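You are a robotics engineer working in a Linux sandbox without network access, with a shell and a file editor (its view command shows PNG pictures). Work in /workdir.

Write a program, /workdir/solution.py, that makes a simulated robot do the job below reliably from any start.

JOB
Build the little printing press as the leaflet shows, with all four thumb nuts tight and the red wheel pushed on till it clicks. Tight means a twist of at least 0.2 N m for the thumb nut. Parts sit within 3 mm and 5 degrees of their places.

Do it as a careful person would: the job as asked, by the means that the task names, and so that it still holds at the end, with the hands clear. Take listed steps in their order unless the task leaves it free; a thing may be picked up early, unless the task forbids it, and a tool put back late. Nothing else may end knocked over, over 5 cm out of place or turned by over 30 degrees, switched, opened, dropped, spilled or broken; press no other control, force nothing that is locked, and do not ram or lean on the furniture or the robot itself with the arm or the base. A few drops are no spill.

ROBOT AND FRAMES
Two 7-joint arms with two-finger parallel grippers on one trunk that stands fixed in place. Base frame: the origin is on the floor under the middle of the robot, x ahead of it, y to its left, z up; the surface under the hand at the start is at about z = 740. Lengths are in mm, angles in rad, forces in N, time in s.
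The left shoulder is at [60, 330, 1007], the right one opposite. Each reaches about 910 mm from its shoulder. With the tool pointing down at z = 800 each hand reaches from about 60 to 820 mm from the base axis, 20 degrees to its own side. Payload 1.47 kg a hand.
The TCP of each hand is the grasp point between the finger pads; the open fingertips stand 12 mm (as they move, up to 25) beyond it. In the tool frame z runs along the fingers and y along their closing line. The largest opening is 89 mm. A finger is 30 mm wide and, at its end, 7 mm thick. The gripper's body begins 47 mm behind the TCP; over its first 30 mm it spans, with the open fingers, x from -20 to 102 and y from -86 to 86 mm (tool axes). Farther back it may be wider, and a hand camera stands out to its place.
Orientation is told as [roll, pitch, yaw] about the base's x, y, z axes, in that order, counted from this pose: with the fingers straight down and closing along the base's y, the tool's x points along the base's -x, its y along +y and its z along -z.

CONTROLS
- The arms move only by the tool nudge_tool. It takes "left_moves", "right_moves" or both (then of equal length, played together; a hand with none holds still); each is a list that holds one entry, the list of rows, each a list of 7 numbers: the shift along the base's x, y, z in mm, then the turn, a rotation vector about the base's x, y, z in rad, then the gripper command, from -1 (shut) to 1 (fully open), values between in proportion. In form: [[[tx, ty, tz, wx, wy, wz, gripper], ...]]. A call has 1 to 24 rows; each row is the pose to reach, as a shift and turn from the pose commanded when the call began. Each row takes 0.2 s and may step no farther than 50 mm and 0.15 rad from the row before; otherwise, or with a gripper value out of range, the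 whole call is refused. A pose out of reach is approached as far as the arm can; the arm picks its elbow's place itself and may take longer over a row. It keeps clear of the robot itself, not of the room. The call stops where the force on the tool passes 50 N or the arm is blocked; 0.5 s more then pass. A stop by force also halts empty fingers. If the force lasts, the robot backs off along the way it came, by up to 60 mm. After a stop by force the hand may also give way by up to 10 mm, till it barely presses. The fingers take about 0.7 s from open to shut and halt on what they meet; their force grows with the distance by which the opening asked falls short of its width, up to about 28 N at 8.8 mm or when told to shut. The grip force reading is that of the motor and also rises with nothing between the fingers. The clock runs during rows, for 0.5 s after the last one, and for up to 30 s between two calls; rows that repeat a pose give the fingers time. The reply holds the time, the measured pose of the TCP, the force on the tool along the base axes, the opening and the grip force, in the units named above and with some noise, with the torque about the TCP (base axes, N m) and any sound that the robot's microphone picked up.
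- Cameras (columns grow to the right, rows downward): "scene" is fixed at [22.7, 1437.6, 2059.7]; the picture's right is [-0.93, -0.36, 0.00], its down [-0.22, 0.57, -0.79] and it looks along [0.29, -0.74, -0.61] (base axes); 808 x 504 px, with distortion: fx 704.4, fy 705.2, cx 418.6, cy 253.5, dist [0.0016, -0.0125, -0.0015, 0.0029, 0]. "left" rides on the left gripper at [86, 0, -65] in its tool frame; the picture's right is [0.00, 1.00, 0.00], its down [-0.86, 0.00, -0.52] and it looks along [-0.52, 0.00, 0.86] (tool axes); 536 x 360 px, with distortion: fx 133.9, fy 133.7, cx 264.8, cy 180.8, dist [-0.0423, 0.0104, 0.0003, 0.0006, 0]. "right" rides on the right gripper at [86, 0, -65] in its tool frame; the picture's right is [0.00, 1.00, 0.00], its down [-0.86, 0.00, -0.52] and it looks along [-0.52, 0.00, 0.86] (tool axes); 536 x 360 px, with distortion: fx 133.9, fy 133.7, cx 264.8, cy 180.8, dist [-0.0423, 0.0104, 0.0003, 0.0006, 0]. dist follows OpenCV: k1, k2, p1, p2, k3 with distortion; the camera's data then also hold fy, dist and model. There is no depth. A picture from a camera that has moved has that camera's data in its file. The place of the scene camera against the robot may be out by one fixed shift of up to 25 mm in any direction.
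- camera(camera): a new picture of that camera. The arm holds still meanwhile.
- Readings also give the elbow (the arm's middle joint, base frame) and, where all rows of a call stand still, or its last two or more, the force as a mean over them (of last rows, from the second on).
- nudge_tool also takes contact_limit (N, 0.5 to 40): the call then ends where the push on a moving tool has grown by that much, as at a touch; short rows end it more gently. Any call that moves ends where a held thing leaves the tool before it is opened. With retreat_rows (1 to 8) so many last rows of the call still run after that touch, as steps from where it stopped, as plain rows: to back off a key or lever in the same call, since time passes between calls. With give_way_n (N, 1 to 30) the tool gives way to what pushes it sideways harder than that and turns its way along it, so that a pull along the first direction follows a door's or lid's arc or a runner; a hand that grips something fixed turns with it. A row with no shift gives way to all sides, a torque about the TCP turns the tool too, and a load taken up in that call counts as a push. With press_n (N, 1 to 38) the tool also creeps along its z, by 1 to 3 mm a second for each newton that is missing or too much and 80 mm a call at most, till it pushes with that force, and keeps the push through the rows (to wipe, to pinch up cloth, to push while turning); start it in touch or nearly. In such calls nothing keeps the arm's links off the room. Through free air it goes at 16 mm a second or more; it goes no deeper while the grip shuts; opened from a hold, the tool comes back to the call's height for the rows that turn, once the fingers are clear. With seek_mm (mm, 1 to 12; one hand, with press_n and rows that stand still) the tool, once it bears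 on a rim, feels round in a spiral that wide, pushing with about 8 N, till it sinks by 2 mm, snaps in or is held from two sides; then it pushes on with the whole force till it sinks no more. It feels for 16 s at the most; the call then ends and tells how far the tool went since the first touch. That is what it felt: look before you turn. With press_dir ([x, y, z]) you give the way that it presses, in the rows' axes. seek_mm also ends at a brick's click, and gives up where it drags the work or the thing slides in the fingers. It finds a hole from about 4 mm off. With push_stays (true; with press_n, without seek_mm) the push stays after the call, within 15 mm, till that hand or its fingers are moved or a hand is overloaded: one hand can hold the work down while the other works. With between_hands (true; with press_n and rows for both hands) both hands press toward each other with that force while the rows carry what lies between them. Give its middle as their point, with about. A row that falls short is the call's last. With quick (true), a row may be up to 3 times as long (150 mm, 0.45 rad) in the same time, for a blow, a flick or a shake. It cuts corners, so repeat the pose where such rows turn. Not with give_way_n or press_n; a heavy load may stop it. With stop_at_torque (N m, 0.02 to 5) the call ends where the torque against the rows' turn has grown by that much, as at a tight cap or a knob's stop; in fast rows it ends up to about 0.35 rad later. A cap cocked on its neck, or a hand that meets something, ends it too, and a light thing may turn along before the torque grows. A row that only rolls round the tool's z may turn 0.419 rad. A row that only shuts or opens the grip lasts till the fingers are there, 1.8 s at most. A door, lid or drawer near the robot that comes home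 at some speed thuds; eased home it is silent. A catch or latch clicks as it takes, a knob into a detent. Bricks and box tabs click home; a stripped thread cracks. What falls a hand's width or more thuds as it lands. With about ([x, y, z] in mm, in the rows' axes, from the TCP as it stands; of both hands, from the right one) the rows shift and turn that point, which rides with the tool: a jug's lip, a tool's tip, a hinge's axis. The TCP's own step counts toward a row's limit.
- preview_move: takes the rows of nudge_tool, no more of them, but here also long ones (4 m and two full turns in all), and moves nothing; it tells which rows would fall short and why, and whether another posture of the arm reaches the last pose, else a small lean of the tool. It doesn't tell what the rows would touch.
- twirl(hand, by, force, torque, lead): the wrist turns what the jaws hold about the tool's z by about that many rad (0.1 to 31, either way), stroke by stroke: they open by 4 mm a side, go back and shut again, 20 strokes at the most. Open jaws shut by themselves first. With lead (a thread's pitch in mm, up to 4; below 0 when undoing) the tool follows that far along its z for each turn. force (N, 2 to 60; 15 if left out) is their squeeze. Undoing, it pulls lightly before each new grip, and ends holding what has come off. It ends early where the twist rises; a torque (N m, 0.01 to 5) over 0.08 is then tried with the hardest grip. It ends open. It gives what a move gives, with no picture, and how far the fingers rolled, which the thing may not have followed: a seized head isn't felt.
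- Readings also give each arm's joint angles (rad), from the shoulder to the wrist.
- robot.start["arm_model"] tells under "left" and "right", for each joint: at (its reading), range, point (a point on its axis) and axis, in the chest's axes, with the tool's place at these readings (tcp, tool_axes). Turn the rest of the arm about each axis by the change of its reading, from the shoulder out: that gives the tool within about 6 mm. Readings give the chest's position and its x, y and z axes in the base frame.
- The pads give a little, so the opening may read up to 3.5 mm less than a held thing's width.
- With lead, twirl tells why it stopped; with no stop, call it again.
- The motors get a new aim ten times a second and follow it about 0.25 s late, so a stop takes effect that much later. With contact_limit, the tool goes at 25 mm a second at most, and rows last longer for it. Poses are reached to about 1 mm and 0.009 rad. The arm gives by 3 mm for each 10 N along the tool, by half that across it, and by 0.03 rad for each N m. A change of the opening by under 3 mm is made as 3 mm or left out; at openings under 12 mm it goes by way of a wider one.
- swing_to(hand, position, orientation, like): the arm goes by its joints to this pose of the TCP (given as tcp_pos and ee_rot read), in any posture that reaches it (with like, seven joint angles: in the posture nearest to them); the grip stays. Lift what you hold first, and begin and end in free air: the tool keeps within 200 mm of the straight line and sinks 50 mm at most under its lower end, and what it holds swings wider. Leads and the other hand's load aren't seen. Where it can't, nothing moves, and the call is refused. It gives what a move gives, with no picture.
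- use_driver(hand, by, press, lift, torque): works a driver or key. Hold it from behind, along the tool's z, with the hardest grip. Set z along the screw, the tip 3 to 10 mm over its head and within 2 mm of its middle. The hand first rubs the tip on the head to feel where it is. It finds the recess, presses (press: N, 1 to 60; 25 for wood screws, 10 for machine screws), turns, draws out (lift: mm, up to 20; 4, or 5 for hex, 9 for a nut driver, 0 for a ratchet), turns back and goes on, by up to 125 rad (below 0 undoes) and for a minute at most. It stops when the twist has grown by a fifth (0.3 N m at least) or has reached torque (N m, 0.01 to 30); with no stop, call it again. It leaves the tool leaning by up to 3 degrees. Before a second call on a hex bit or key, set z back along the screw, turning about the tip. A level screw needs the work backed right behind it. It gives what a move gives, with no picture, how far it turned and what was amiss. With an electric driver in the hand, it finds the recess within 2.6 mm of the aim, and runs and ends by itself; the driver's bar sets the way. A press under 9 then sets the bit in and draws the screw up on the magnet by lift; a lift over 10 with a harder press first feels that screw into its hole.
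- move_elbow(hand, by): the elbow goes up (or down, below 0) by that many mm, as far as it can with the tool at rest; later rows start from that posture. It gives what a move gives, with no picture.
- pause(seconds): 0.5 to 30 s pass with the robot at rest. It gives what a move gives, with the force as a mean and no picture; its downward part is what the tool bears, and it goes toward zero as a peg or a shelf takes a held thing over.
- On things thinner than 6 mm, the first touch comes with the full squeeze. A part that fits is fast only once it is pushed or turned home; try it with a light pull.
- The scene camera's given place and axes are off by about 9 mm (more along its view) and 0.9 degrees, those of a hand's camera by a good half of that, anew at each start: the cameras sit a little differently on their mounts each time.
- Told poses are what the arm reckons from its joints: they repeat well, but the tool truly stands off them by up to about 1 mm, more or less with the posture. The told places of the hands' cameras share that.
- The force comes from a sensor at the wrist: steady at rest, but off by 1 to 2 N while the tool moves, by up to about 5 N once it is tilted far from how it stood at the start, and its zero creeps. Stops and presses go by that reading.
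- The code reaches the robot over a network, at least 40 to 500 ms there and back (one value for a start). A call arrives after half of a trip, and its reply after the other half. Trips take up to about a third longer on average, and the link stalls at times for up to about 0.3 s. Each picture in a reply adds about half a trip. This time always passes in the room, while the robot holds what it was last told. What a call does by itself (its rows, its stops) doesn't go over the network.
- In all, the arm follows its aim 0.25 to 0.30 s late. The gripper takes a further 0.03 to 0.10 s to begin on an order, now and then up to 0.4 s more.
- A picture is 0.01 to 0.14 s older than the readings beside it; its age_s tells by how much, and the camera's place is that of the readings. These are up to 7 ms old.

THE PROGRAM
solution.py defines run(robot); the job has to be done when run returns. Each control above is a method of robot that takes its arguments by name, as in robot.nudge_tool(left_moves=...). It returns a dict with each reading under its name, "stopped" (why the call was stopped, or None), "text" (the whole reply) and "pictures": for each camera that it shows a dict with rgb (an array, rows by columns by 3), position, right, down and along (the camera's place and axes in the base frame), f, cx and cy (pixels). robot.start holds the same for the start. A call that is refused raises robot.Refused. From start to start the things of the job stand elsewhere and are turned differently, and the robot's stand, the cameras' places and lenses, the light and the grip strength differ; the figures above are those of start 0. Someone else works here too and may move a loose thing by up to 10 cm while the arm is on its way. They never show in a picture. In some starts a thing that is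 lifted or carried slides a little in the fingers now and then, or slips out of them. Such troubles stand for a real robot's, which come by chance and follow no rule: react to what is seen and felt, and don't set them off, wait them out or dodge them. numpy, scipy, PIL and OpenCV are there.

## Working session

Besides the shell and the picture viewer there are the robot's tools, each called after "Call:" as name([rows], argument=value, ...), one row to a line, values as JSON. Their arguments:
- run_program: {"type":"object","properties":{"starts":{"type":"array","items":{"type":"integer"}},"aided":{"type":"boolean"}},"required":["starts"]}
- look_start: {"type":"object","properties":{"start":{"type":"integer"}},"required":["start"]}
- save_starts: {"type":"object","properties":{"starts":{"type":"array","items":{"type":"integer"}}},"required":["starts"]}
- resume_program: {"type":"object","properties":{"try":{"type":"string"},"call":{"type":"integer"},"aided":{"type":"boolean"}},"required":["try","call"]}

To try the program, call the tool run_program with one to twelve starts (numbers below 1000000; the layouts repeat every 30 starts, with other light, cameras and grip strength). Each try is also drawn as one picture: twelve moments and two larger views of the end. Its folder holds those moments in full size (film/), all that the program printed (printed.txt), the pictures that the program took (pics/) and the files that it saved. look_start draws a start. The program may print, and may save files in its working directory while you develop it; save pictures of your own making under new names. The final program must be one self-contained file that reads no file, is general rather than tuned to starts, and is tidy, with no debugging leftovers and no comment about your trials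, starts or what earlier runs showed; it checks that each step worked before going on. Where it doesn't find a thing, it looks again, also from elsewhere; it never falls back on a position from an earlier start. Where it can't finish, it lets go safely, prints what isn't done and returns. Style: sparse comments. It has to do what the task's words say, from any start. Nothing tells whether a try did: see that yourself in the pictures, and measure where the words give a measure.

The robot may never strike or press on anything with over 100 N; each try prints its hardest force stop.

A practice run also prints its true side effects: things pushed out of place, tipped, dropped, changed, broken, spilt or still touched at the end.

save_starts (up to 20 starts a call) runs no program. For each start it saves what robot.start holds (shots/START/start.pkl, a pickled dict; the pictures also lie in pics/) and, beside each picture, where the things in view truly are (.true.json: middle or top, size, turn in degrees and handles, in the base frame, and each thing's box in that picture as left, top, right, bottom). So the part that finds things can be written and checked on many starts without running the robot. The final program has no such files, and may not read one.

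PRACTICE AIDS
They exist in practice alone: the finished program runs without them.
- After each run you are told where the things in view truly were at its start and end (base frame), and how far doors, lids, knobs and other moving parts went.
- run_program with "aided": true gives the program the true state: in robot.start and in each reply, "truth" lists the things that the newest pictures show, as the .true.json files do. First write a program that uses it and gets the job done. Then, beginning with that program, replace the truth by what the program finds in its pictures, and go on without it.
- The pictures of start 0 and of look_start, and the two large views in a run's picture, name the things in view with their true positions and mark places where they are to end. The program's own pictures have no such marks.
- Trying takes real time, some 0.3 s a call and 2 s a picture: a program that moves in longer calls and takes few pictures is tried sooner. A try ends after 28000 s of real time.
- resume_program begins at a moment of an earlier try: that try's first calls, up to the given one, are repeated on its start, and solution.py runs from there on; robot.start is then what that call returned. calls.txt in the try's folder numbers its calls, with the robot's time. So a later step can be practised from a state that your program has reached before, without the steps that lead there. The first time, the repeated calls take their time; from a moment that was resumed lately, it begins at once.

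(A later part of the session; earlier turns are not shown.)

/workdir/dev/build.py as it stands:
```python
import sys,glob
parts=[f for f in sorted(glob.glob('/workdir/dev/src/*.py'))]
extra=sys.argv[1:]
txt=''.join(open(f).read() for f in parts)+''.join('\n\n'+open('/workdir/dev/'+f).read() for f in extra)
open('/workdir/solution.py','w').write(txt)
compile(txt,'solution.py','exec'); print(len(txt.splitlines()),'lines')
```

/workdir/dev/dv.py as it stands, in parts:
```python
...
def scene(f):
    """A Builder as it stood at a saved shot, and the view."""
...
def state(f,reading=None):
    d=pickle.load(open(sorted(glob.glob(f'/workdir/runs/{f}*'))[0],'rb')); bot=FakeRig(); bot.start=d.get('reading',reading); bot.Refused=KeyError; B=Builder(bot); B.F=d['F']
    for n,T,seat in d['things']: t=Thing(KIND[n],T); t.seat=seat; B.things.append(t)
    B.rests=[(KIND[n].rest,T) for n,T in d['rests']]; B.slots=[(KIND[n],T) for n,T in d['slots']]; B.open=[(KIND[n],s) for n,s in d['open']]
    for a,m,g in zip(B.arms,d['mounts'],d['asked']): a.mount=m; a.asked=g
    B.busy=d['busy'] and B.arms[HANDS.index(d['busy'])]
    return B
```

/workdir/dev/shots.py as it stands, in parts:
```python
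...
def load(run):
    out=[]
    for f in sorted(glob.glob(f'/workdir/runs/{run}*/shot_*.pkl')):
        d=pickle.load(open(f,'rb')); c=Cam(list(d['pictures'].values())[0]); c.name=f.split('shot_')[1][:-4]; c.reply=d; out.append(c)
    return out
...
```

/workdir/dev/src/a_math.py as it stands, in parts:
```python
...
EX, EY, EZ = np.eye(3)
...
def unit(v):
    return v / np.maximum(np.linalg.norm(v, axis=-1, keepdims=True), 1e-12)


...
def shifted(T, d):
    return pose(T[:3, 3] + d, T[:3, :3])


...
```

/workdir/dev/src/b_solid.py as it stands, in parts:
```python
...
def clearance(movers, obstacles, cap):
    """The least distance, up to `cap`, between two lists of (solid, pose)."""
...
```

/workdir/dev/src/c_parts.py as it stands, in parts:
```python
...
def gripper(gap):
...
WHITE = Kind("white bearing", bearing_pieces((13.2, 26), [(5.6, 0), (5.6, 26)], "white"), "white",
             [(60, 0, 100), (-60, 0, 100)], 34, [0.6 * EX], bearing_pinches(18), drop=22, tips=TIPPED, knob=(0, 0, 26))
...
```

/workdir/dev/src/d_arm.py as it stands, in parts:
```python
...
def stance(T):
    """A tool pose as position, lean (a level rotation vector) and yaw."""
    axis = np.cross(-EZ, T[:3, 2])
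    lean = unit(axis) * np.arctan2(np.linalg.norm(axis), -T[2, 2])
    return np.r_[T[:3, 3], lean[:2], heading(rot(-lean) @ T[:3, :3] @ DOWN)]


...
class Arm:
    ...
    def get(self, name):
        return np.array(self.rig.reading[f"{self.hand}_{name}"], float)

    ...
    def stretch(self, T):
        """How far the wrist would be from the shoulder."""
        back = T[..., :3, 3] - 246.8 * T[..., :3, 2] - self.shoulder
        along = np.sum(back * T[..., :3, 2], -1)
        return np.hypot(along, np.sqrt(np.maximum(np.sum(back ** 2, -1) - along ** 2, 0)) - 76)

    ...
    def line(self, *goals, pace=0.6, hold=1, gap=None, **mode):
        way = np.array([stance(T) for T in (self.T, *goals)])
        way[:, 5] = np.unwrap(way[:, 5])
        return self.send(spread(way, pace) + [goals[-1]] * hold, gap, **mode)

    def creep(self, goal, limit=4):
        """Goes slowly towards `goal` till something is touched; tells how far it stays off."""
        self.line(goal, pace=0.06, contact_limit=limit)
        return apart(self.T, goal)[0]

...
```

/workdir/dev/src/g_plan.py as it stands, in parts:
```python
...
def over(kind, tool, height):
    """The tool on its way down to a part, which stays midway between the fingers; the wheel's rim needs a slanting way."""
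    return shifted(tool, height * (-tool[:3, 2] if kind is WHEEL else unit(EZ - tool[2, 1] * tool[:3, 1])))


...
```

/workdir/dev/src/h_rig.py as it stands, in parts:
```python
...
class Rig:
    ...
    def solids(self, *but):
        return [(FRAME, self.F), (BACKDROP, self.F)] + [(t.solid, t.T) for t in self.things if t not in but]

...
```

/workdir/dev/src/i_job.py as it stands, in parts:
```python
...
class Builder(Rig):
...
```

Call:
run_program(starts=[30,42,31,48,58,36], aided=true)

```text
start 30: the program ran to its end; ended at 1117 s after 531 calls; force stops 0; side effects: none; picture: runs/022_start30/film.png
truly, at the start (base frame, mm): bronze bearing middle [452.0, -98.0, 750.0], turned 0.0 degrees; white bearing middle [373.0, -361.0, 753.0], turned -21.0 degrees; black bridge middle [473.0, -328.0, 753.0], turned -170.0 degrees; bronze bearing middle [805.0, -234.0, 750.0], turned -43.0 degrees; white bearing middle [567.0, -285.0, 753.0], turned 48.0 degrees; black bridge middle [497.0, -472.0, 753.0], turned -180.0 degrees; drive roller middle [652.0, 123.0, 766.0], turned -74.0 degrees; dark top roller middle [645.0, 199.0, 768.0], turned -74.0 degrees; orange guide roller middle [626.0, 263.0, 757.0], turned -74.0 degrees; orange guide roller middle [613.0, 311.0, 757.0], turned -74.0 degrees; brown press bed middle [711.0, -419.0, 767.0], turned -85.0 degrees; thumb nut middle [485.0, -220.0, 747.0], turned 1.0 degrees; thumb nut middle [533.0, -144.0, 747.0], turned 125.0 degrees; thumb nut middle [781.0, 279.0, 747.0], turned -135.0 degrees; red hand wheel middle [816.0, -12.0, 798.0], turned -76.0 degrees; roller rest middle [641.0, 213.0, 748.0], turned -74.0 degrees
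truly, at the end (base frame, mm): bronze bearing middle [710.0, -100.0, 801.0], turned 90.0 degrees; white bearing middle [401.0, -429.0, 749.0], turned -56.0 degrees; black bridge middle [473.0, -328.0, 753.0], turned -170.0 degrees; bronze bearing middle [590.0, -100.0, 801.0], turned 90.0 degrees; white bearing middle [710.0, -99.0, 853.0], turned -90.0 degrees; black bridge middle [497.0, -472.0, 753.0], turned -180.0 degrees; drive roller middle [636.0, -100.0, 804.0], turned -90.0 degrees; dark top roller middle [651.0, -99.0, 848.0], turned 90.0 degrees; orange guide roller middle [650.0, -180.0, 813.0], turned 90.0 degrees; orange guide roller middle [650.0, -20.0, 813.0], turned 90.0 degrees; brown press bed middle [650.0, -101.0, 833.0], turned -90.0 degrees; thumb nut middle [430.0, 21.0, 747.0], turned -23.0 degrees; thumb nut middle [485.0, -220.0, 747.0], turned 1.0 degrees; thumb nut middle [533.0, -144.0, 747.0], turned 125.0 degrees; thumb nut middle [781.0, 279.0, 747.0], turned -135.0 degrees; red hand wheel middle [816.0, -12.0, 798.0], turned -76.0 degrees
Not finished: there is no free way.
Not done: white bearing 2, bridge 1, bridge 2, thumb nut 1, thumb nut 2, thumb nut 3, thumb nut 4, wheel 1

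start 42: the program ran to its end; ended at 382 s after 206 calls; force stops 0; side effects: none; picture: runs/022_start42/film.png
truly, at the start (base frame, mm): bronze bearing middle [590.0, 2.0, 750.0], turned -97.0 degrees; white bearing middle [678.0, -273.0, 753.0], turned -133.0 degrees; black bridge middle [539.0, -347.0, 753.0], turned 179.0 degrees; bronze bearing middle [622.0, -251.0, 750.0], turned -90.0 degrees; white bearing middle [508.0, -283.0, 753.0], turned 104.0 degrees; black bridge middle [656.0, -442.0, 753.0], turned -78.0 degrees; drive roller middle [735.0, 116.0, 766.0], turned -57.0 degrees; dark top roller middle [705.0, 186.0, 768.0], turned -57.0 degrees; orange guide roller middle [669.0, 242.0, 757.0], turned -57.0 degrees; orange guide roller middle [641.0, 284.0, 757.0], turned -57.0 degrees; brown press bed middle [809.0, -399.0, 767.0], turned -90.0 degrees; thumb nut middle [577.0, -119.0, 747.0], turned -11.0 degrees; thumb nut middle [524.0, -141.0, 747.0], turned 65.0 degrees; thumb nut middle [519.0, 12.0, 747.0], turned 133.0 degrees; thumb nut middle [459.0, 97.0, 747.0], turned 99.0 degrees; red hand wheel middle [875.0, 125.0, 798.0], turned -111.0 degrees
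truly, at the end (base frame, mm): bronze bearing middle [590.0, 2.0, 750.0], turned -97.0 degrees; white bearing middle [678.0, -273.0, 753.0], turned -133.0 degrees; black bridge middle [539.0, -347.0, 753.0], turned 179.0 degrees; bronze bearing middle [760.0, -100.0, 801.0], turned -90.0 degrees; white bearing middle [508.0, -283.0, 753.0], turned 104.0 degrees; black bridge middle [656.0, -442.0, 753.0], turned -78.0 degrees; drive roller middle [735.0, 116.0, 766.0], turned -57.0 degrees; dark top roller middle [705.0, 186.0, 768.0], turned -57.0 degrees; orange guide roller middle [669.0, 242.0, 757.0], turned -57.0 degrees; orange guide roller middle [641.0, 284.0, 757.0], turned -57.0 degrees; brown press bed middle [809.0, -399.0, 767.0], turned -90.0 degrees; thumb nut middle [577.0, -119.0, 747.0], turned -11.0 degrees; thumb nut middle [524.0, -141.0, 747.0], turned 65.0 degrees; thumb nut middle [519.0, 12.0, 747.0], turned 133.0 degrees; thumb nut middle [459.0, 97.0, 747.0], turned 99.0 degrees; red hand wheel middle [875.0, 125.0, 798.0], turned -111.0 degrees
Not finished: the bronze bearing is not where it was.
Not done: bronze bearing 2, drive roller 1, guide roller 1, guide roller 2, bed 1, top roller 1, white bearing 1, white bearing 2, bridge 1, bridge 2, thumb nut 1, thumb nut 2, thumb nut 3, thumb nut 4, wheel 1

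start 31: the program ran to its end; ended at 632 s after 281 calls; force stops 0; side effects: none; picture: runs/022_start31/film.png
truly, at the start (base frame, mm): bronze bearing middle [447.0, -208.0, 750.0], turned 69.0 degrees; white bearing middle [791.0, -156.0, 753.0], turned -148.0 degrees; black bridge middle [392.0, -324.0, 753.0], turned -103.0 degrees; bronze bearing middle [765.0, -335.0, 750.0], turned 96.0 degrees; white bearing middle [517.0, -457.0, 753.0], turned -74.0 degrees; black bridge middle [436.0, -523.0, 753.0], turned -34.0 degrees; drive roller middle [645.0, 53.0, 766.0], turned -97.0 degrees; dark top roller middle [669.0, 126.0, 768.0], turned -97.0 degrees; orange guide roller middle [677.0, 192.0, 757.0], turned -97.0 degrees; orange guide roller middle [684.0, 242.0, 757.0], turned -97.0 degrees; brown press bed middle [747.0, -503.0, 767.0], turned -82.0 degrees; thumb nut middle [518.0, -133.0, 747.0], turned -49.0 degrees; thumb nut middle [408.0, 107.0, 747.0], turned 10.0 degrees; thumb nut middle [466.0, 255.0, 747.0], turned -16.0 degrees; red hand wheel middle [805.0, 56.0, 798.0], turned -67.0 degrees
truly, at the end (base frame, mm): bronze bearing middle [710.0, -150.0, 801.0], turned 90.0 degrees; white bearing middle [791.0, -156.0, 753.0], turned -148.0 degrees; black bridge middle [392.0, -324.0, 753.0], turned -103.0 degrees; bronze bearing middle [590.0, -150.0, 801.0], turned 90.0 degrees; white bearing middle [710.0, -150.0, 853.0], turned -90.0 degrees; black bridge middle [436.0, -523.0, 753.0], turned -34.0 degrees; drive roller middle [636.0, -150.0, 804.0], turned -90.0 degrees; dark top roller middle [650.0, -149.0, 848.0], turned -90.0 degrees; orange guide roller middle [650.0, -230.0, 813.0], turned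 -90.0 degrees; orange guide roller middle [651.0, -70.0, 813.0], turned 90.0 degrees; brown press bed middle [650.0, -150.0, 833.0], turned -90.0 degrees; thumb nut middle [430.0, 1.0, 747.0], turned -41.0 degrees; thumb nut middle [518.0, -133.0, 747.0], turned -49.0 degrees; thumb nut middle [408.0, 107.0, 747.0], turned 10.0 degrees; thumb nut middle [466.0, 255.0, 747.0], turned -16.0 degrees; red hand wheel middle [805.0, 56.0, 798.0], turned -67.0 degrees
Not finished: there is no free way.
Not done: white bearing 2, bridge 1, bridge 2, thumb nut 1, thumb nut 2, thumb nut 3, thumb nut 4, wheel 1
The hands could not be cleared away.

start 48: the program ran to its end; ended at 1867 s after 677 calls; force stops 0; side effects: none; picture: runs/022_start48/film.png
truly, at the start (base frame, mm): bronze bearing middle [606.0, -217.0, 750.0], turned -6.0 degrees; white bearing middle [454.0, -167.0, 753.0], turned 45.0 degrees; black bridge middle [793.0, -92.0, 753.0], turned -34.0 degrees; bronze bearing middle [506.0, -374.0, 750.0], turned 140.0 degrees; white bearing middle [485.0, -243.0, 753.0], turned 58.0 degrees; black bridge middle [471.0, -82.0, 753.0], turned 123.0 degrees; drive roller middle [662.0, 198.0, 766.0], turned -91.0 degrees; dark top roller middle [678.0, 272.0, 768.0], turned -91.0 degrees; orange guide roller middle [679.0, 339.0, 757.0], turned -91.0 degrees; orange guide roller middle [680.0, 389.0, 757.0], turned -91.0 degrees; brown press bed middle [749.0, -342.0, 767.0], turned 73.0 degrees; thumb nut middle [769.0, -4.0, 747.0], turned 40.0 degrees; thumb nut middle [465.0, 96.0, 747.0], turned -120.0 degrees; thumb nut middle [504.0, 417.0, 747.0], turned -116.0 degrees; red hand wheel middle [804.0, 208.0, 798.0], turned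 -90.0 degrees
truly, at the end (base frame, mm): white bearing middle [710.0, 0.0, 853.0], turned 90.0 degrees; black bridge middle [590.0, 0.0, 881.0], turned -90.0 degrees; bronze bearing middle [590.0, 0.0, 801.0], turned 90.0 degrees; white bearing middle [590.0, 0.0, 853.0], turned 90.0 degrees; black bridge middle [710.0, 0.0, 881.0], turned -90.0 degrees; drive roller middle [637.0, 0.0, 804.0], turned -90.0 degrees; dark top roller middle [651.0, 0.0, 848.0], turned 90.0 degrees; orange guide roller middle [650.0, 80.0, 813.0], turned -90.0 degrees; orange guide roller middle [650.0, -80.0, 813.0], turned -90.0 degrees; brown press bed middle [650.0, 0.0, 833.0], turned 90.0 degrees; thumb nut middle [710.0, -42.0, 883.0], turned -173.0 degrees; thumb nut middle [710.0, 42.0, 883.0], turned 172.0 degrees; thumb nut middle [590.0, -42.0, 883.0], turned -35.0 degrees; thumb nut middle [590.0, 42.0, 883.0], turned -33.0 degrees; red hand wheel middle [561.0, 1.0, 804.0], turned -90.0 degrees

start 58: the program ran to its end; ended at 521 s after 243 calls; force stops 0; side effects: press bed is still touched; picture: runs/022_start58/film.png
truly, at the start (base frame, mm): white bearing middle [532.0, -519.0, 753.0], turned 52.0 degrees; black bridge middle [354.0, -409.0, 753.0], turned -78.0 degrees; bronze bearing middle [624.0, -594.0, 750.0], turned 152.0 degrees; white bearing middle [635.0, -664.0, 753.0], turned 7.0 degrees; black bridge middle [630.0, -431.0, 753.0], turned 39.0 degrees; drive roller middle [658.0, 9.0, 766.0], turned -95.0 degrees; dark top roller middle [678.0, 83.0, 768.0], turned -95.0 degrees; orange guide roller middle [684.0, 150.0, 757.0], turned -95.0 degrees; orange guide roller middle [688.0, 199.0, 757.0], turned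 -95.0 degrees; brown press bed middle [855.0, -515.0, 764.0], turned -176.0 degrees; thumb nut middle [412.0, -85.0, 747.0], turned -70.0 degrees; thumb nut middle [496.0, 34.0, 747.0], turned 56.0 degrees; thumb nut middle [828.0, 116.0, 747.0], turned 33.0 degrees; thumb nut middle [520.0, 269.0, 747.0], turned 51.0 degrees; red hand wheel middle [804.0, -27.0, 798.0], turned -102.0 degrees
truly, at the end (base frame, mm): white bearing middle [532.0, -519.0, 753.0], turned 52.0 degrees; black bridge middle [354.0, -409.0, 753.0], turned -78.0 degrees; bronze bearing middle [590.0, -200.0, 801.0], turned -90.0 degrees; white bearing middle [635.0, -664.0, 753.0], turned 7.0 degrees; black bridge middle [630.0, -431.0, 753.0], turned 39.0 degrees; drive roller middle [636.0, -200.0, 804.0], turned -90.0 degrees; dark top roller middle [678.0, 83.0, 768.0], turned -95.0 degrees; orange guide roller middle [650.0, -120.0, 813.0], turned -90.0 degrees; orange guide roller middle [650.0, -280.0, 813.0], turned 90.0 degrees; brown press bed middle [857.0, -505.0, 791.0], turned -176.0 degrees; thumb nut middle [412.0, -85.0, 747.0], turned -70.0 degrees; thumb nut middle [496.0, 34.0, 747.0], turned 56.0 degrees; thumb nut middle [828.0, 116.0, 747.0], turned 33.0 degrees; thumb nut middle [520.0, 269.0, 747.0], turned 51.0 degrees; red hand wheel middle [804.0, -27.0, 798.0], turned -102.0 degrees; bed rest middle [773.0, -476.0, 748.0], turned -81.0 degrees
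Not finished: there is no free way.
Not done: bed 1, top roller 1, white bearing 1, white bearing 2, bridge 1, bridge 2, thumb nut 1, thumb nut 2, thumb nut 3, thumb nut 4, wheel 1
The hands could not be cleared away.

start 36: the program ran to its end; ended at 1766 s after 656 calls; force stops 0; side effects: none; picture: runs/022_start36/film.png
truly, at the start (base frame, mm): bronze bearing middle [518.0, -312.0, 750.0], turned -146.0 degrees; white bearing middle [381.0, -388.0, 753.0], turned -163.0 degrees; black bridge middle [542.0, -500.0, 753.0], turned -23.0 degrees; white bearing middle [474.0, -609.0, 753.0], turned -10.0 degrees; black bridge middle [423.0, -689.0, 753.0], turned -116.0 degrees; drive roller middle [662.0, -91.0, 766.0], turned -96.0 degrees; dark top roller middle [683.0, -18.0, 768.0], turned -96.0 degrees; orange guide roller middle [689.0, 49.0, 757.0], turned -96.0 degrees; orange guide roller middle [694.0, 99.0, 757.0], turned -96.0 degrees; brown press bed middle [772.0, -552.0, 767.0], turned -100.0 degrees; thumb nut middle [478.0, 85.0, 747.0], turned 175.0 degrees; thumb nut middle [805.0, 144.0, 747.0], turned 138.0 degrees; thumb nut middle [517.0, -225.0, 747.0], turned -98.0 degrees; thumb nut middle [502.0, -151.0, 747.0], turned 157.0 degrees; red hand wheel middle [807.0, -50.0, 798.0], turned -90.0 degrees
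truly, at the end (base frame, mm): white bearing middle [710.0, -299.0, 853.0], turned 90.0 degrees; black bridge middle [710.0, -300.0, 881.0], turned 90.0 degrees; bronze bearing middle [590.0, -300.0, 801.0], turned -90.0 degrees; white bearing middle [590.0, -299.0, 853.0], turned 90.0 degrees; black bridge middle [590.0, -299.0, 881.0], turned -90.0 degrees; drive roller middle [637.0, -300.0, 804.0], turned -90.0 degrees; dark top roller middle [651.0, -299.0, 848.0], turned 90.0 degrees; orange guide roller middle [650.0, -380.0, 813.0], turned -90.0 degrees; orange guide roller middle [650.0, -220.0, 813.0], turned 90.0 degrees; brown press bed middle [651.0, -300.0, 833.0], turned 90.0 degrees; thumb nut middle [710.0, -258.0, 883.0], turned 1.0 degrees; thumb nut middle [590.0, -342.0, 883.0], turned 85.0 degrees; thumb nut middle [590.0, -258.0, 883.0], turned 36.0 degrees; thumb nut middle [710.0, -342.0, 883.0], turned -5.0 degrees; red hand wheel middle [560.0, -300.0, 804.0], turned -90.0 degrees
Not finished: there is no free way.
Not done: wheel 1
```

```bash
cd /workdir/dev; python summ.py 022 | cut -c1-170 | awk '/^==/{n=0} n++<32'
```

```text
== 022_start30  531   1116 end; cpu 58
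  27 : F [649.38 -99.1  739.92] -0.04 16 things []
  27 : shift
  27 : rake thumb nut@[ 747. -139.  748.]
  37 : load 0.64 [-0.4  0.6  3.  -0.2 -2.3  0.1] truth-est [ 1.3 -1.   0.3]
  42 : forget thumb nut@[ 758. -160.  748.]
  42 : !! Trouble the thumb nut is not where it was
  42 : put_back right
  56 : near [ 758. -160.] ['bronze bearing@[ 804. -234.  750.] lie0 truth-est [0.9 0.1 0.2]', 'thumb nut@[ 755. -171.  747.] lie0 truth-est [ 0.7 -0.4 -0.4]'
  56 : shift
  56 : rake thumb nut@[ 755. -171.  747.]
  73 : examine 0.34 [-8.6 -8.4  0.1 -0.  -0.  -2. ] truth-est [ 1.7 -0.3 -0.5]
  73 : put_back right
  80 : shift
  91 : load 0.76 [-0.6 -0.7  5.1 -0.  -1.3  0. ] truth-est [-0.3 -0.6 -0.8]
  95 : shift
  115 mount bronze bearing 0: gauge [-0.6 -0.2 -4. ] 0.56 2.8 truth-est [ 0.6 -0.9  0.1]
  145 mount drive roller 0: load 0.53 [ 0.4  0.1  1.3  0.  -4.5  0.1] truth-est [-0.2 -0.6  0.6]
  197 mount bed 0: load 0.45 [ 2.6 -0.3  6.  -1.2  0.4  0.4] truth-est [-0.8 -0.5 -1.4]
  210 mount bed 0: gauge [-0.2  0.7  2.8] 0.5 2.7 truth-est [-0.5 -0.9  3.1]
  267 mount top roller 0: gauge [ 0.1  0.4 -2.2] 0.48 2.8 truth-est [4.5 0.1 0.1]
  267 mount top roller 0: 19 stops
  343 mount white bearing 0: !! Trouble the white bearing does not go in
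  343 mount white bearing 0: put_back right
  344 mount white bearing 0: .. nudge_tool stop= stopped in row 19 (right hand): the held thing left the tool; the commanded pose is now the measured one heard= thud  [('
  344 mount white bearing 0: !! Trouble the white bearing slipped
  344 mount white bearing 0: forget white bearing@[ 373. -360.  874.]
  355 mount white bearing 0: near [ 373. -360.] ['bridge@[ 472. -328.  753.] lie0 truth-est [ 0.9 -0.2 -0.1]', 'white bearing@[ 400. -429.  749.] lie90 truth-est [ 0.6  0
  364 mount white bearing 0: slid [ -7.1   0.2 108. ] truth-est [ 3.7 -0.1  0.1]
  364 mount white bearing 0: 27 stops
  399 push_home white bearing: slid [  4.    0.2 108. ] truth-est [-2.4 -0.1  0.1]
  399 mount white bearing 1: shift
== 022_start31  281    632 end; cpu 62
  27 : F [ 650.19 -148.61  739.94] 0.01 16 things []
  27 : shift
  31 : forget white bearing@[ 791. -155.  753.]
  31 : !! Trouble the white bearing is not where it was
  40 : near [ 791. -155.] ['thumb nut@[ 773. -212.  748.] lie0 truth-est [ 0.1 -1.5 -0.7]', 'white bearing@[ 793. -158.  752.] lie14 truth-est [-1.8  1.5  0.
  40 : shift
  40 : rake thumb nut@[ 773. -212.  748.]
  55 : examine 0.45 [ 0.3 -7.3 -0.2 -0.  -0.  -1.5] truth-est [-0.  -0.5 -0.5]
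  55 : put_back right
  62 : shift
  76 : shift
  76 : rake white bearing@[ 793. -158.  752.]
  95 mount bronze bearing 0: gauge [-0.6  0.3 -4.5] 0.51 2.8 truth-est [-0.2 -1.4  0.1]
  241 push_home white bearing: slid [  1.5  -0.  108. ] truth-est [-0.7 -0.3  0.1]
  241 mount white bearing 1: shift
  241 mount white bearing 1: make_room white bearing@[ 793. -158.  752.]
  241 mount white bearing 1: rake white bearing@[ 793. -158.  752.]
  241 mount white bearing 1: forget white bearing@[ 793. -158.  752.]
  241 mount white bearing 1: !! Trouble no white bearing can be taken
  248 mount white bearing 1: near [ 793. -158.] ['white bearing@[ 793. -158.  753.] lie15 truth-est [-2.2  1.7  0.4]'] missing []
  257 mount white bearing 1: slid [  1.6  -0.  108. ] truth-est [-0.8 -0.3  0.1]
  257 mount white bearing 1: shift
  257 mount white bearing 1: make_room white bearing@[ 793. -158.  753.]
  257 mount white bearing 1: rake white bearing@[ 793. -158.  753.]
  257 mount white bearing 1: forget white bearing@[ 793. -158.  753.]
  257 mount white bearing 1: !! Trouble no white bearing can be taken
  264 mount white bearing 1: near [ 793. -158.] ['white bearing@[ 791. -155.  753.] lie0 truth-est [ 0.1 -0.6  0.1]'] missing []
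  273 mount white bearing 1: slid [  1.7  -0.2 108. ] truth-est [-0.9 -0.1  0.1]
  273 mount white bearing 1: shift
  281 mount white bearing 1: forget white bearing@[ 791. -156.  753.]
  281 mount white bearing 1: !! Trouble the white bearing was missed
== 022_start36  656   1766 end; cpu 89
  27 : F [ 650.14 -298.71  739.99] 0.04 16 things []
  27 : shift
  30 : forget bronze bearing@[ 771. -372.  750.]
  30 : !! Trouble the bronze bearing is not where it was
  37 : near [ 771. -372.] ['bronze bearing@[ 812. -412.  750.] lie0 truth-est [-0.3 -0.9 -0.1]'] missing []
  37 : shift
  37 : rake bronze bearing@[ 812. -412.  750.]
  59 mount bronze bearing 1: shift
  59 mount bronze bearing 1: make_room bronze bearing@[ 812. -412.  750.]
  59 mount bronze bearing 1: shift
  73 mount bronze bearing 1: shift
  116 mount bronze bearing 1: 4 stops
  214 mount white bearing 0: shift
  214 mount white bearing 0: make_room white bearing@[ 381. -387.  753.]
  214 mount white bearing 0: shift
  214 mount white bearing 0: make_room white bearing@[ 382. -387.  753.]
  214 mount white bearing 0: shift
  214 mount white bearing 0: forget white bearing@[ 381. -387.  753.]
  214 mount white bearing 0: forget white bearing@[ 382. -387.  753.]
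  214 mount white bearing 0: !! Trouble no white bearing can be taken
  223 mount white bearing 0: forget white bearing@[ 474. -609.  753.]
  223 mount white bearing 0: near [ 381. -387.] ['white bearing@[ 381. -387.  753.] lie0 truth-est [ 0.2 -0.7  0. ]'] missing ['white bearing']
  229 mount white bearing 0: forget white bearing@[ 474. -608.  753.]
  229 mount white bearing 0: near [ 382. -387.] ['white bearing@[ 381. -387.  753.] lie0 truth-est [ 0.2 -0.7  0. ]'] missing ['white bearing']
  239 mount white bearing 0: near [ 474. -609.] ['bridge@[ 423. -688.  753.] lie0 truth-est [-0.3 -1.4  0.2]', 'white bearing@[ 474. -608.  753.] lie0 truth-est [-0.  -0.
  248 mount white bearing 0: slid [ -3.6   0.5 108. ] truth-est [-0.6 -0.8  0. ]
  284 push_home white bearing: slid [  3.7   0.4 108. ] truth-est [-2.9 -0.7  0. ]
  366 mount thumb nut 0: 4 stops
  432 tighten thumb nut: !! Trouble the robot refused: row 1 steps farther than a row can; nothing moved
  434 tighten thumb nut: .. nudge_tool stop= stopped in row 3 (right hand): the held thing left the tool; the commanded pose is now the measured one heard= None  [('right
  434 tighten thumb nut: !! Trouble the arm was stopped on its way
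== 022_start42  206    382 end; cpu 41
  27 : F [ 700.26 -100.92  740.01] -0.03 16 things []
  27 : shift
  56 mount bronze bearing 0: gauge [-1.  -0.7 -3.3] 0.49 2.7 truth-est [-0.3  0.9 -0. ]
  56 mount bronze bearing 1: shift
  60 mount bronze bearing 1: forget bronze bearing@[592.   1. 750.]
  60 mount bronze bearing 1: !! Trouble the bronze bearing is not where it was
  69 mount bronze bearing 1: near [592.   1.] ['thumb nut@[521.  11. 747.] lie0 truth-est [-1.8  1.  -0.1]', 'bronze bearing@[592.   2. 750.] lie0 truth-est [-2.4  0.1  0
  69 mount bronze bearing 1: shift
  72 mount bronze bearing 1: forget bronze bearing@[592.   2. 750.]
  72 mount bronze bearing 1: !! Trouble the bronze bearing is not where it was
  79 mount bronze bearing 1: near [592.   2.] ['thumb nut@[521.  11. 747.] lie0 truth-est [-1.8  1.  -0.1]', 'bronze bearing@[592.   2. 750.] lie0 truth-est [-2.4  0.   0
  79 mount bronze bearing 1: shift
  82 mount bronze bearing 1: forget bronze bearing@[592.   2. 750.]
  82 mount bronze bearing 1: !! Trouble the bronze bearing is not where it was
  89 mount bronze bearing 1: near [592.   2.] ['thumb nut@[521.  11. 747.] lie0 truth-est [-1.8  1.  -0.1]', 'bronze bearing@[592.   2. 750.] lie0 truth-est [-2.1  0.1  0
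  89 mount bronze bearing 1: shift
  92 mount bronze bearing 1: forget bronze bearing@[592.   2. 750.]
  92 mount bronze bearing 1: !! Trouble the bronze bearing is not where it was
  99 mount bronze bearing 1: near [592.   2.] ['thumb nut@[521.  11. 747.] lie0 truth-est [-1.8  1.  -0.1]', 'bronze bearing@[592.   2. 750.] lie0 truth-est [-2.4  0.2  0
  99 mount bronze bearing 1: shift
  102 mount bronze bearing 1: forget bronze bearing@[592.   2. 750.]
  102 mount bronze bearing 1: !! Trouble the bronze bearing is not where it was
  109 mount bronze bearing 1: near [592.   2.] ['thumb nut@[521.  11. 747.] lie0 truth-est [-1.8  1.  -0.1]', 'bronze bearing@[592.   2. 750.] lie0 truth-est [-2.1  0.2  
  109 mount bronze bearing 1: shift
  112 mount bronze bearing 1: forget bronze bearing@[592.   2. 750.]
  112 mount bronze bearing 1: !! Trouble the bronze bearing is not where it was
  121 mount bronze bearing 1: near [592.   2.] ['thumb nut@[521.  11. 747.] lie0 truth-est [-1.8  1.  -0.1]', 'bronze bearing@[592.   2. 750.] lie0 truth-est [-2.3  0.2  
  121 mount bronze bearing 1: shift
  124 mount bronze bearing 1: forget bronze bearing@[592.   2. 750.]
  124 mount bronze bearing 1: !! Trouble the bronze bearing is not where it was
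  131 mount bronze bearing 1: near [592.   2.] ['thumb nut@[521.  11. 747.] lie0 truth-est [-1.8  1.  -0.1]', 'bronze bearing@[592.   2. 750.] lie0 truth-est [-2.3  0.1  
== 022_start48  677   1867 end; cpu 53
  29 : F [649.28   0.78 740.  ] -0.01 16 things []
  29 : shift
  45 : shift
  45 : rake thumb nut@[768.  68. 748.]
  63 : examine 0.51 [ 2.8  7.4 -0.1  0.  -0.  -1.8] truth-est [-0.9  0.1 -0.5]
  63 : put_back left
  70 : shift
  86 : shift
  86 : rake thumb nut@[769.  -3. 748.]
  117 : examine 0.34 [ 2.9 -9.2  1.3  0.   0.  -2.4] truth-est [-0.4  1.1 -0.5]
  124 : examine 0.5 [ 4.1 -8.3  0.   0.   0.   1.4] truth-est [-0.7  0.5 -0.5]
  124 : put_back left
  134 : shift
  143 : forget thumb nut@[789. -69. 748.]
  143 : !! Trouble the thumb nut was missed
  152 : near [789. -69.] ['thumb nut@[788. -68. 747.] lie0 truth-est [ 0.5 -1.3 -0.5]'] missing []
  152 : shift
  166 : shift
  166 : 8 stops
  186 mount bronze bearing 0: gauge [-0.7 -0.3 -3.6] 0.55 2.5 truth-est [ 0.7 -0.8  0.1]
  295 mount top roller 0: gauge [ 0.2 -0.1 -3.2] 0.44 2.0 truth-est [ 0.6 -0.8  0. ]
  332 push_home white bearing: slid [  1.7  -0.  108. ] truth-est [ 0.  -0.8  0. ]
  649 mount wheel 0: gauge [ 3.2 -0.6 -0.3] 0.54 2.7 truth-est [ 3.4 -1.8 -0.1]
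  671 push_home wheel: snap
  676 centre_bed: bed [  0.    0.4   0.    0.1  -0.  180. ] truth-est [ 0.7 -1.1  0. ]
  tighten calls [53, 41, 39, 43]
== 022_start58  243    521 end; cpu 47
  29 : F [ 649.48 -198.23  739.95] 0.09 16 things []
  29 : shift
  29 : rake bronze bearing@[ 752. -267.  750.]
  46 : forget bronze bearing@[ 765. -287.  750.]
  46 : !! Trouble the bronze bearing is not where it was
  46 : put_back right
  60 : near [ 765. -287.] ['bronze bearing@[ 769. -290.  750.] lie0 truth-est [ 0.1 -1.5  0.3]'] missing []
  60 : shift
  74 : shift
  94 mount bronze bearing 0: gauge [-0.5 -0.1 -4. ] 0.53 2.6 truth-est [ 0.5 -1.9  0.1]
  178 mount bed 0: !! Trouble there is no free way
  178 mount bed 0: put_back right
  188 mount bed 0: examine 0.57 [-1.3 -0.4 -3.1 -0.8  6.2  0.6] truth-est [ 1.4 -1.4  0.2]
  188 mount bed 0: !! Trouble the bed lies otherwise
  194 mount bed 0: !! Trouble the bed slipped
  194 mount bed 0: forget bed@[ 857. -515.  792.]
  203 mount bed 0: near [ 857. -515.] ['bed@[ 855. -505.  763.] lie10 truth-est [ 0.9 -0.3  1.8]'] missing []
  210 mount bed 0: !! Trouble there is no free way
  210 mount bed 0: put_back right
  212 mount bed 0: load 0.65 [-0.2 -0.1  0.8  0.3  0.3 -0. ] truth-est [0.3 0.6 1.9]
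  220 mount bed 0: !! Trouble the bed lies otherwise
  226 mount bed 0: !! Trouble there is no free way
  226 mount bed 0: put_back right
  235 mount bed 0: examine 0.41 [ 0.  -0.1 -4.7 -8.2  1.2 -0. ] truth-est [ 0.9 -0.5  1.8]
  235 mount bed 0: !! Trouble the bed lies otherwise
  243 mount bed 0: !! Trouble there is no free way
  243 mount bed 0: put_back right
  243 mount bed 0: !! Trouble there is no free way
  243 mount bed 0: put_back right
  243 mount bed 0: !! Trouble there is no free way
  243 mount bed 0: put_back right
```

```bash
cd /workdir/dev; grep -n "no free way" -B7 ../runs/022_start30/log.txt | head -24 | cut -c1-170; echo; grep -n "no free way" -B3 ../runs/022_start30/log.txt | tail -8 | cut -c1-170; echo; grep -n "was missed" -B6 -A6 ../runs/022_start31/log.txt | cut -c1-170; echo;  grep -n "mount wheel" -A12 ../runs/022_start36/log.txt | head -50 | cut -c1-170; grep -o '"name": "[a-z ]*bed[a-z ]*", "centre": [^]]*]' ../shots/28/pics/000_scene.true.json; grep -n "mount bed" -A9 ../runs/022_start58/log.txt | head -24 | cut -c1-170
```

```text
217- 390    846   take <right top roller@[648. -99. 848.] w40 gap64 d64 [ -0.   0. 180.]->[ -0.   0. 180.]> 0
218- 395    856     creep [0.3 0.3 0.3] [ 0.1 -0.1  0.2] 
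219- 396    858     held gap 40.0 truth-est [-2.5 -0.1  0.1]
220- 399    864   slid [  4.    0.2 108. ] truth-est [-2.4 -0.1  0.1]
221- 399    864 mount white bearing 1
222- 399    864   shift
223- 399    864     take <right white bearing@[ 400. -429.  749.] w30.0 gap54 d4 [ 14. -21.  34.]->[  0. -65. 180.]>
224: 400    866       !! Trouble there is no free way
--
226- 400    866   take <right top roller@[650. -99. 848.] w40 gap64 d64 [ -0.   0. 180.]->[ -0.   0. 180.]> 0
227- 404    874     creep [-0.2 -0.2  1.1] [ 0.3 -0.6 -0.1] 
228- 405    876     held gap 40.0 truth-est [ 0.5 -0.1  0.1]
229- 409    883   slid [  1.8   0.1 108. ] truth-est [-0.2 -0.   0.1]
230- 409    883 mount white bearing 1
231- 409    883   shift
232- 409    883     take <right white bearing@[ 400. -429.  749.] w30.0 gap54 d4 [ 14. -21.  34.]->[  0. -65. 180.]>
233: 410    885       !! Trouble there is no free way
--
235- 410    885   take <right top roller@[650. -99. 848.] w40 gap64 d64 [ -0.   0. 180.]->[ -0.   0. 180.]> 0
236- 414    893     creep [-0.1 -0.  -0.2] [0.  0.1 0. ] 
237- 415    895     held gap 40.0 truth-est [ 0.5 -0.   0.1]
238- 419    902   slid [  1.4   0.  108. ] truth-est [0.2 0.1 0.1]
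239- 419    902 mount white bearing 1
240- 419    902   shift

330- 519   1092   shift
331- 519   1092     take <right white bearing@[ 400. -429.  749.] w30.0 gap54 d4 [ 14. -21.  34.]->[  0. -65. 180.]>
332: 520   1093       !! Trouble there is no free way
--
338- 529   1110 mount white bearing 1
339- 529   1110   shift
340- 529   1110     take <right white bearing@[ 400. -429.  749.] w30.0 gap54 d4 [ 14. -21.  34.]->[  0. -65. 180.]>
341: 530   1112       !! Trouble there is no free way

163- 273    614 mount white bearing 1
164- 273    614   shift
165- 273    614     take <right white bearing@[ 791. -155.  753.] w34.5 gap44 d0 [19. -5. 77.]->[-14. -14. -46.]>
166- 277    622       examine 0.33 [ 0.3 -0.2 -0.1  0.  -0.  -0.1] truth-est [-0.3 -0.4  0.2]
167- 279    628       creep [-27.7 -22.2  38.1] [ 72.4  13.7 -38.6] STOP
168- 281    632       forget white bearing@[ 791. -156.  753.]
169: 281    632       !! Trouble the white bearing was missed
170- 281    632 search_near [ 791. -156.]
171- 281    632   near [ 791. -156.] [] missing ['white bearing']
172- 281    632 slide top roller@[ 651. -149.  848.] 10
173- 281    632   take <right top roller@[ 651. -149.  848.] w40 gap64 d64 [   0.   -0. -180.]->[   0.   -0. -180.]> 0
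174- 281    632     !! Trouble there is no free way
175- 281    632 slide top roller@[ 651. -149.  848.] 10

283: 623   1695 mount wheel 0
284- 623   1695   take <right wheel@[806. -49. 798.] w22.6 gap47 d0 [ -0. -25. 179.]->[   0.  -25. -180.]>
285- 626   1700     examine 0.43 [-0.4  0.2 -0.2  0.  -0.   1. ] truth-est [ 1.  -1.1  0.4]
286- 628   1704     creep [ 0.1 -0.5  0.1] [0.  0.  0.1] 
287- 630   1708     held gap 24.1 truth-est [ 1.  -0.1 28.4]
288- 630   1708   set_in <right wheel@[806. -49. 798.] w22.6 gap47 d0 [   0.  -25. -180.]->[   0.  -25. -180.]> 0
289- 633   1715     load 0.41 [-0.1 -0.6  0.4 -0.  -0.8 -0. ] truth-est [ 0.9 -0.9  0.4]
290- 633   1715     frame [-0.3 -0.6  0.1]
291- 636   1721     creep [-0.3  0.7 -0.3] [ 0.1 -0.5 -1.5] 
292- 639   1724 frame [-0.2 -0.4 -0.1]
293- 639   1724 gauge [ 1.4 -0.7 -2. ] 0.65 2.9 truth-est [ 2.6 -1.2 -0. ]
294- 639   1724 push_home wheel@[ 557. -299.  804.]
295- 639   1724   push right [   0.  -60. -180.]
"name": "brown press bed", "centre": [855.0, -515.0, 764.0]
92: 169    372 mount bed 0
93- 169    372   take <right bed@[ 854. -513.  766.] w12 gap36 d0 [-31.   4.  96.]->[   0.  -30. -180.]>
94- 174    387     examine 0.55 [ 0.5 -1.3 -1.3 -0.   0.1 -0.2] truth-est [ 1.2 -1.  -0.5]
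95- 176    392     creep [-0.2 -0.3 -0. ] [-0.1  0.2  0.1] 
96- 178    396     held gap 12.0 truth-est [-0.8 -1.  26.5]
97- 178    396   set_in <right bed@[ 854. -514.  765.] w12 gap36 d0 [-31.   4.  96.]->[   0.  -30. -180.]> 0
98- 178    396     !! Trouble there is no free way
99- 178    396 put_back right
100- 178    396   set_down right
101- 180    398     load 0.72 [-1.1  0.   0.8 -0.2  0.5 -0.1] truth-est [ 0.1 -1.   0.9]
--
103: 184    408 mount bed 0
104- 184    408   take <right bed@[ 856. -514.  767.] w12 gap36 d0 [ -5.  -0. -86.]->[  -0.    5. -180.]>
105- 188    417     examine 0.57 [-1.3 -0.4 -3.1 -0.8  6.2  0.6] truth-est [ 1.4 -1.4  0.2]
106- 188    417     !! Trouble the bed lies otherwise
107: 188    417 mount bed 0
108- 188    417   take <right bed@[ 856. -514.  764.] w12 gap36 d0 [-31.   3. -84.]->[  0. -30.   0.]>
109- 190    420     examine 0.57 [ 0.7 -0.2 -0.3  0.1  0.1 -0.3] truth-est [ 0.7 -1.2  0.5]
110- 192    425     creep [ 0.7 -0.3 -0.2] [0.  0.3 0.5] 
111- 194    428     !! Trouble the bed slipped
112- 194    428 forget bed@[ 857. -515.  792.]
113- 194    428 search_near [ 857. -515.]
114- 199    437   swing right
115- 203    444   near [ 857. -515.] ['bed@[ 855. -505.  763.] lie10 truth-est [ 0.9 -0.3  1.8]'] missing []
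```

```bash
cd /workdir/dev; ls ../runs/022_start31/film; ls ../runs/022_start31 | tail -12 | tr '\n' ' '; cat > t_a.py <<'EOF'
from dv import *
B,a,v=scene('022_start31/shot_0277'); print(stance(a.T),a.q,a.stretch(a.T),a.force,a.get('elbow'))
print(clearance([(gripper(44)[0],a.T)],B.solids(),30))
B=state('022_start31/state_0281'); a=B.arms[1]; print(stance(a.T),a.q,a.stretch(a.T),a.force,a.gap,a.get('elbow'),B.reading['text'][:400])
print([(round(clearance([(gripper(44)[0],a.T)],[o],30),1)) for o in B.solids()])
EOF
python t_a.py; python - <<'EOF'
import cv2,glob
f=sorted(glob.glob('/workdir/runs/022_start31/film/*'))
print(f[-3:]); 
EOF
```

```text
00_0s.png
01_26s.png
02_70s.png
03_93s.png
04_116s.png
05_151s.png
06_206s.png
07_261s.png
08_324s.png
09_403s.png
10_525s.png
11_632s.png
solution.py state_0027.pkl state_0076.pkl state_0095.pkl state_0114.pkl state_0131.pkl state_0150.pkl state_0167.pkl state_0186.pkl state_0202.pkl state_0231.pkl state_0281.pkl [ 789.1  -162.5   832.8     0.34   -0.08    1.34] [ 0.25  1.18 -0.33  0.67  0.67  1.25  1.74] 641.5353830218626 [-0.3  0.3 -0.4] [ 344.8 -274.9 1073.1]
3.35668459652112
[ 782.3  -190.1   805.7     0.28   -0.01    1.27] [ 0.2   1.27 -0.33  0.54  0.61  1.34  1.83] 646.4709670724118 [89.9 30.8 23.2] 32.9 [ 352.1 -289.1 1045.2] time_s: 631.8
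left_tcp_pos: [362.0, 470.2, 1028.5]
left_ee_rot: [-0.004, -0.002, 1.576]
left_force: [-0.1, -0.4, 0.0]
left_ft_torque: [0.05, -0.02, 0.01]
left_finger_gap: 49.6
left_gripper_force: 0.1
left_joint angles: [-0.066, -0.536, -0.295, 2.335, -0.155, 1.321, -1.848]
left_elbow: [-47.0, 337.9, 1285.1]
right_tcp_pos: [782.3, -190.1, 805.7]
right_ee_rot: [0.073, -0.27, 1.263]
right_force: [89.
[np.float64(-0.6), 30, 30, np.float64(17.3), np.float64(13.9), 30, np.float64(23.7), np.float64(24.7), 30, 30, np.float64(6.0), 30, 30, 30, 30, np.float64(23.1), 30]
['/workdir/runs/022_start31/film/09_403s.png', '/workdir/runs/022_start31/film/10_525s.png', '/workdir/runs/022_start31/film/11_632s.png']
```

View /workdir/runs/022_start31/film.png

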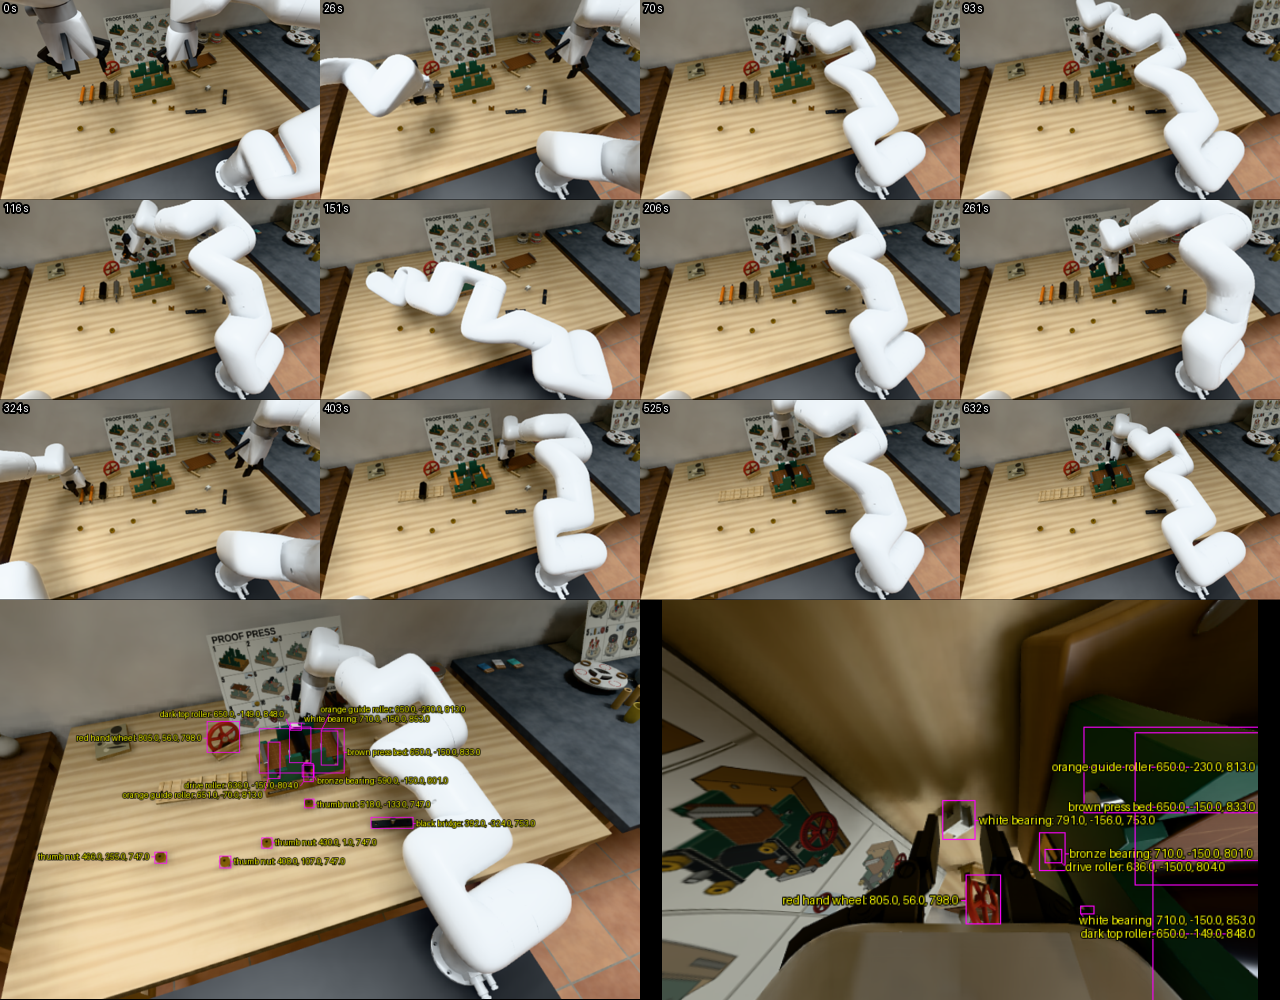

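```bash
cd /workdir/dev; cat > x1.py <<'EOF'
import pickle
np.set_printoptions(suppress=True,linewidth=200,precision=2)
def run(robot):
    d=pickle.load(open('/workdir/runs/022_start31/shot_0277_right_take.pkl','rb'))
    class Bot: pass
    robot.start.setdefault('arm_model',d['arm_model'])
    B=Builder(robot); a=B.arms[1]; a.asked=44
    H=a.T; tool=shifted(H,-55*unit(EZ-H[2,1]*H[:3,1])); print(stance(tool),a.stretch(tool))
    def say(): print(stance(a.T),a.q,a.force,round(a.stretch(a.T)),B.reading['stopped'],[l for l in B.reading['text'].splitlines() if ':' not in l[:22] or 'reach' in l])
    say()
    a.line(over(WHITE,tool,24)); say(); print(stance(over(WHITE,tool,24)))
    for h in (18,12,6,0):
        r=a.creep(over(WHITE,tool,h),6); say()
        if r>3: break
EOF
python build.py x1.py
```

```text
1814 lines
```

Call:
resume_program(try="022_start31", call=277)

```text
start 31: the program ran to its end; ended at 631 s after 2 calls; force stops 0; side effects: none; picture: runs/023_start31/film.png
truly, at the start (base frame, mm): bronze bearing middle [447.0, -208.0, 750.0], turned 69.0 degrees; white bearing middle [791.0, -156.0, 753.0], turned -148.0 degrees; black bridge middle [392.0, -324.0, 753.0], turned -103.0 degrees; bronze bearing middle [765.0, -335.0, 750.0], turned 96.0 degrees; white bearing middle [517.0, -457.0, 753.0], turned -74.0 degrees; black bridge middle [436.0, -523.0, 753.0], turned -34.0 degrees; drive roller middle [645.0, 53.0, 766.0], turned -97.0 degrees; dark top roller middle [669.0, 126.0, 768.0], turned -97.0 degrees; orange guide roller middle [677.0, 192.0, 757.0], turned -97.0 degrees; orange guide roller middle [684.0, 242.0, 757.0], turned -97.0 degrees; brown press bed middle [747.0, -503.0, 767.0], turned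 -82.0 degrees; thumb nut middle [518.0, -133.0, 747.0], turned -49.0 degrees; thumb nut middle [408.0, 107.0, 747.0], turned 10.0 degrees; thumb nut middle [466.0, 255.0, 747.0], turned -16.0 degrees; red hand wheel middle [805.0, 56.0, 798.0], turned -67.0 degrees
truly, at the end (base frame, mm): bronze bearing middle [710.0, -150.0, 801.0], turned 90.0 degrees; white bearing middle [791.0, -156.0, 753.0], turned -148.0 degrees; black bridge middle [392.0, -324.0, 753.0], turned -103.0 degrees; bronze bearing middle [590.0, -150.0, 801.0], turned 90.0 degrees; white bearing middle [710.0, -150.0, 853.0], turned -90.0 degrees; black bridge middle [436.0, -523.0, 753.0], turned -34.0 degrees; drive roller middle [636.0, -150.0, 804.0], turned -90.0 degrees; dark top roller middle [651.0, -149.0, 848.0], turned -90.0 degrees; orange guide roller middle [650.0, -230.0, 813.0], turned -90.0 degrees; orange guide roller middle [651.0, -70.0, 813.0], turned 90.0 degrees; brown press bed middle [650.0, -150.0, 833.0], turned -90.0 degrees; thumb nut middle [430.0, 1.0, 747.0], turned -41.0 degrees; thumb nut middle [518.0, -133.0, 747.0], turned -49.0 degrees; thumb nut middle [408.0, 107.0, 747.0], turned 10.0 degrees; thumb nut middle [466.0, 255.0, 747.0], turned -16.0 degrees; red hand wheel middle [805.0, 56.0, 798.0], turned -67.0 degrees
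[ 788.9  -162.38  777.8     0.34   -0.08    1.34] 639.5705113900285
[ 789.   -162.4   832.8     0.34   -0.08    1.34] [ 0.25  1.18 -0.33  0.67  0.67  1.25  1.74] [-0.6  0.3 -0.5] 642 None ['taken']
[ 787.8  -163.5   822.5     0.34   -0.05    1.32] [ 0.21  1.26 -0.32  0.54  0.66  1.31  1.79] [33.1  6.  22.2] 646 None ["right joints allow a turn about the tool's z of: [1.396, -5.061]"]
[ 788.94 -162.39  801.8     0.34   -0.08    1.34]
[ 741.3  -231.2   796.5     0.18    0.15    0.41] [ 0.2   1.27 -0.44  0.56  0.6   1.52  2.68] [ 3.8 -0.1 -1.9] 646 stopped in row 4 (right hand): the force on the tool changed by as much as was asked; the commanded pose now lies on the row's line, as far along as the tool got ["right joints allow a turn about the tool's z of: [0.349, -5.934]", "stopped in row 4 (right hand): the force on the tool changed by as much as was asked; the commanded pose now lies on the row's line, as far along as the tool got"]
```

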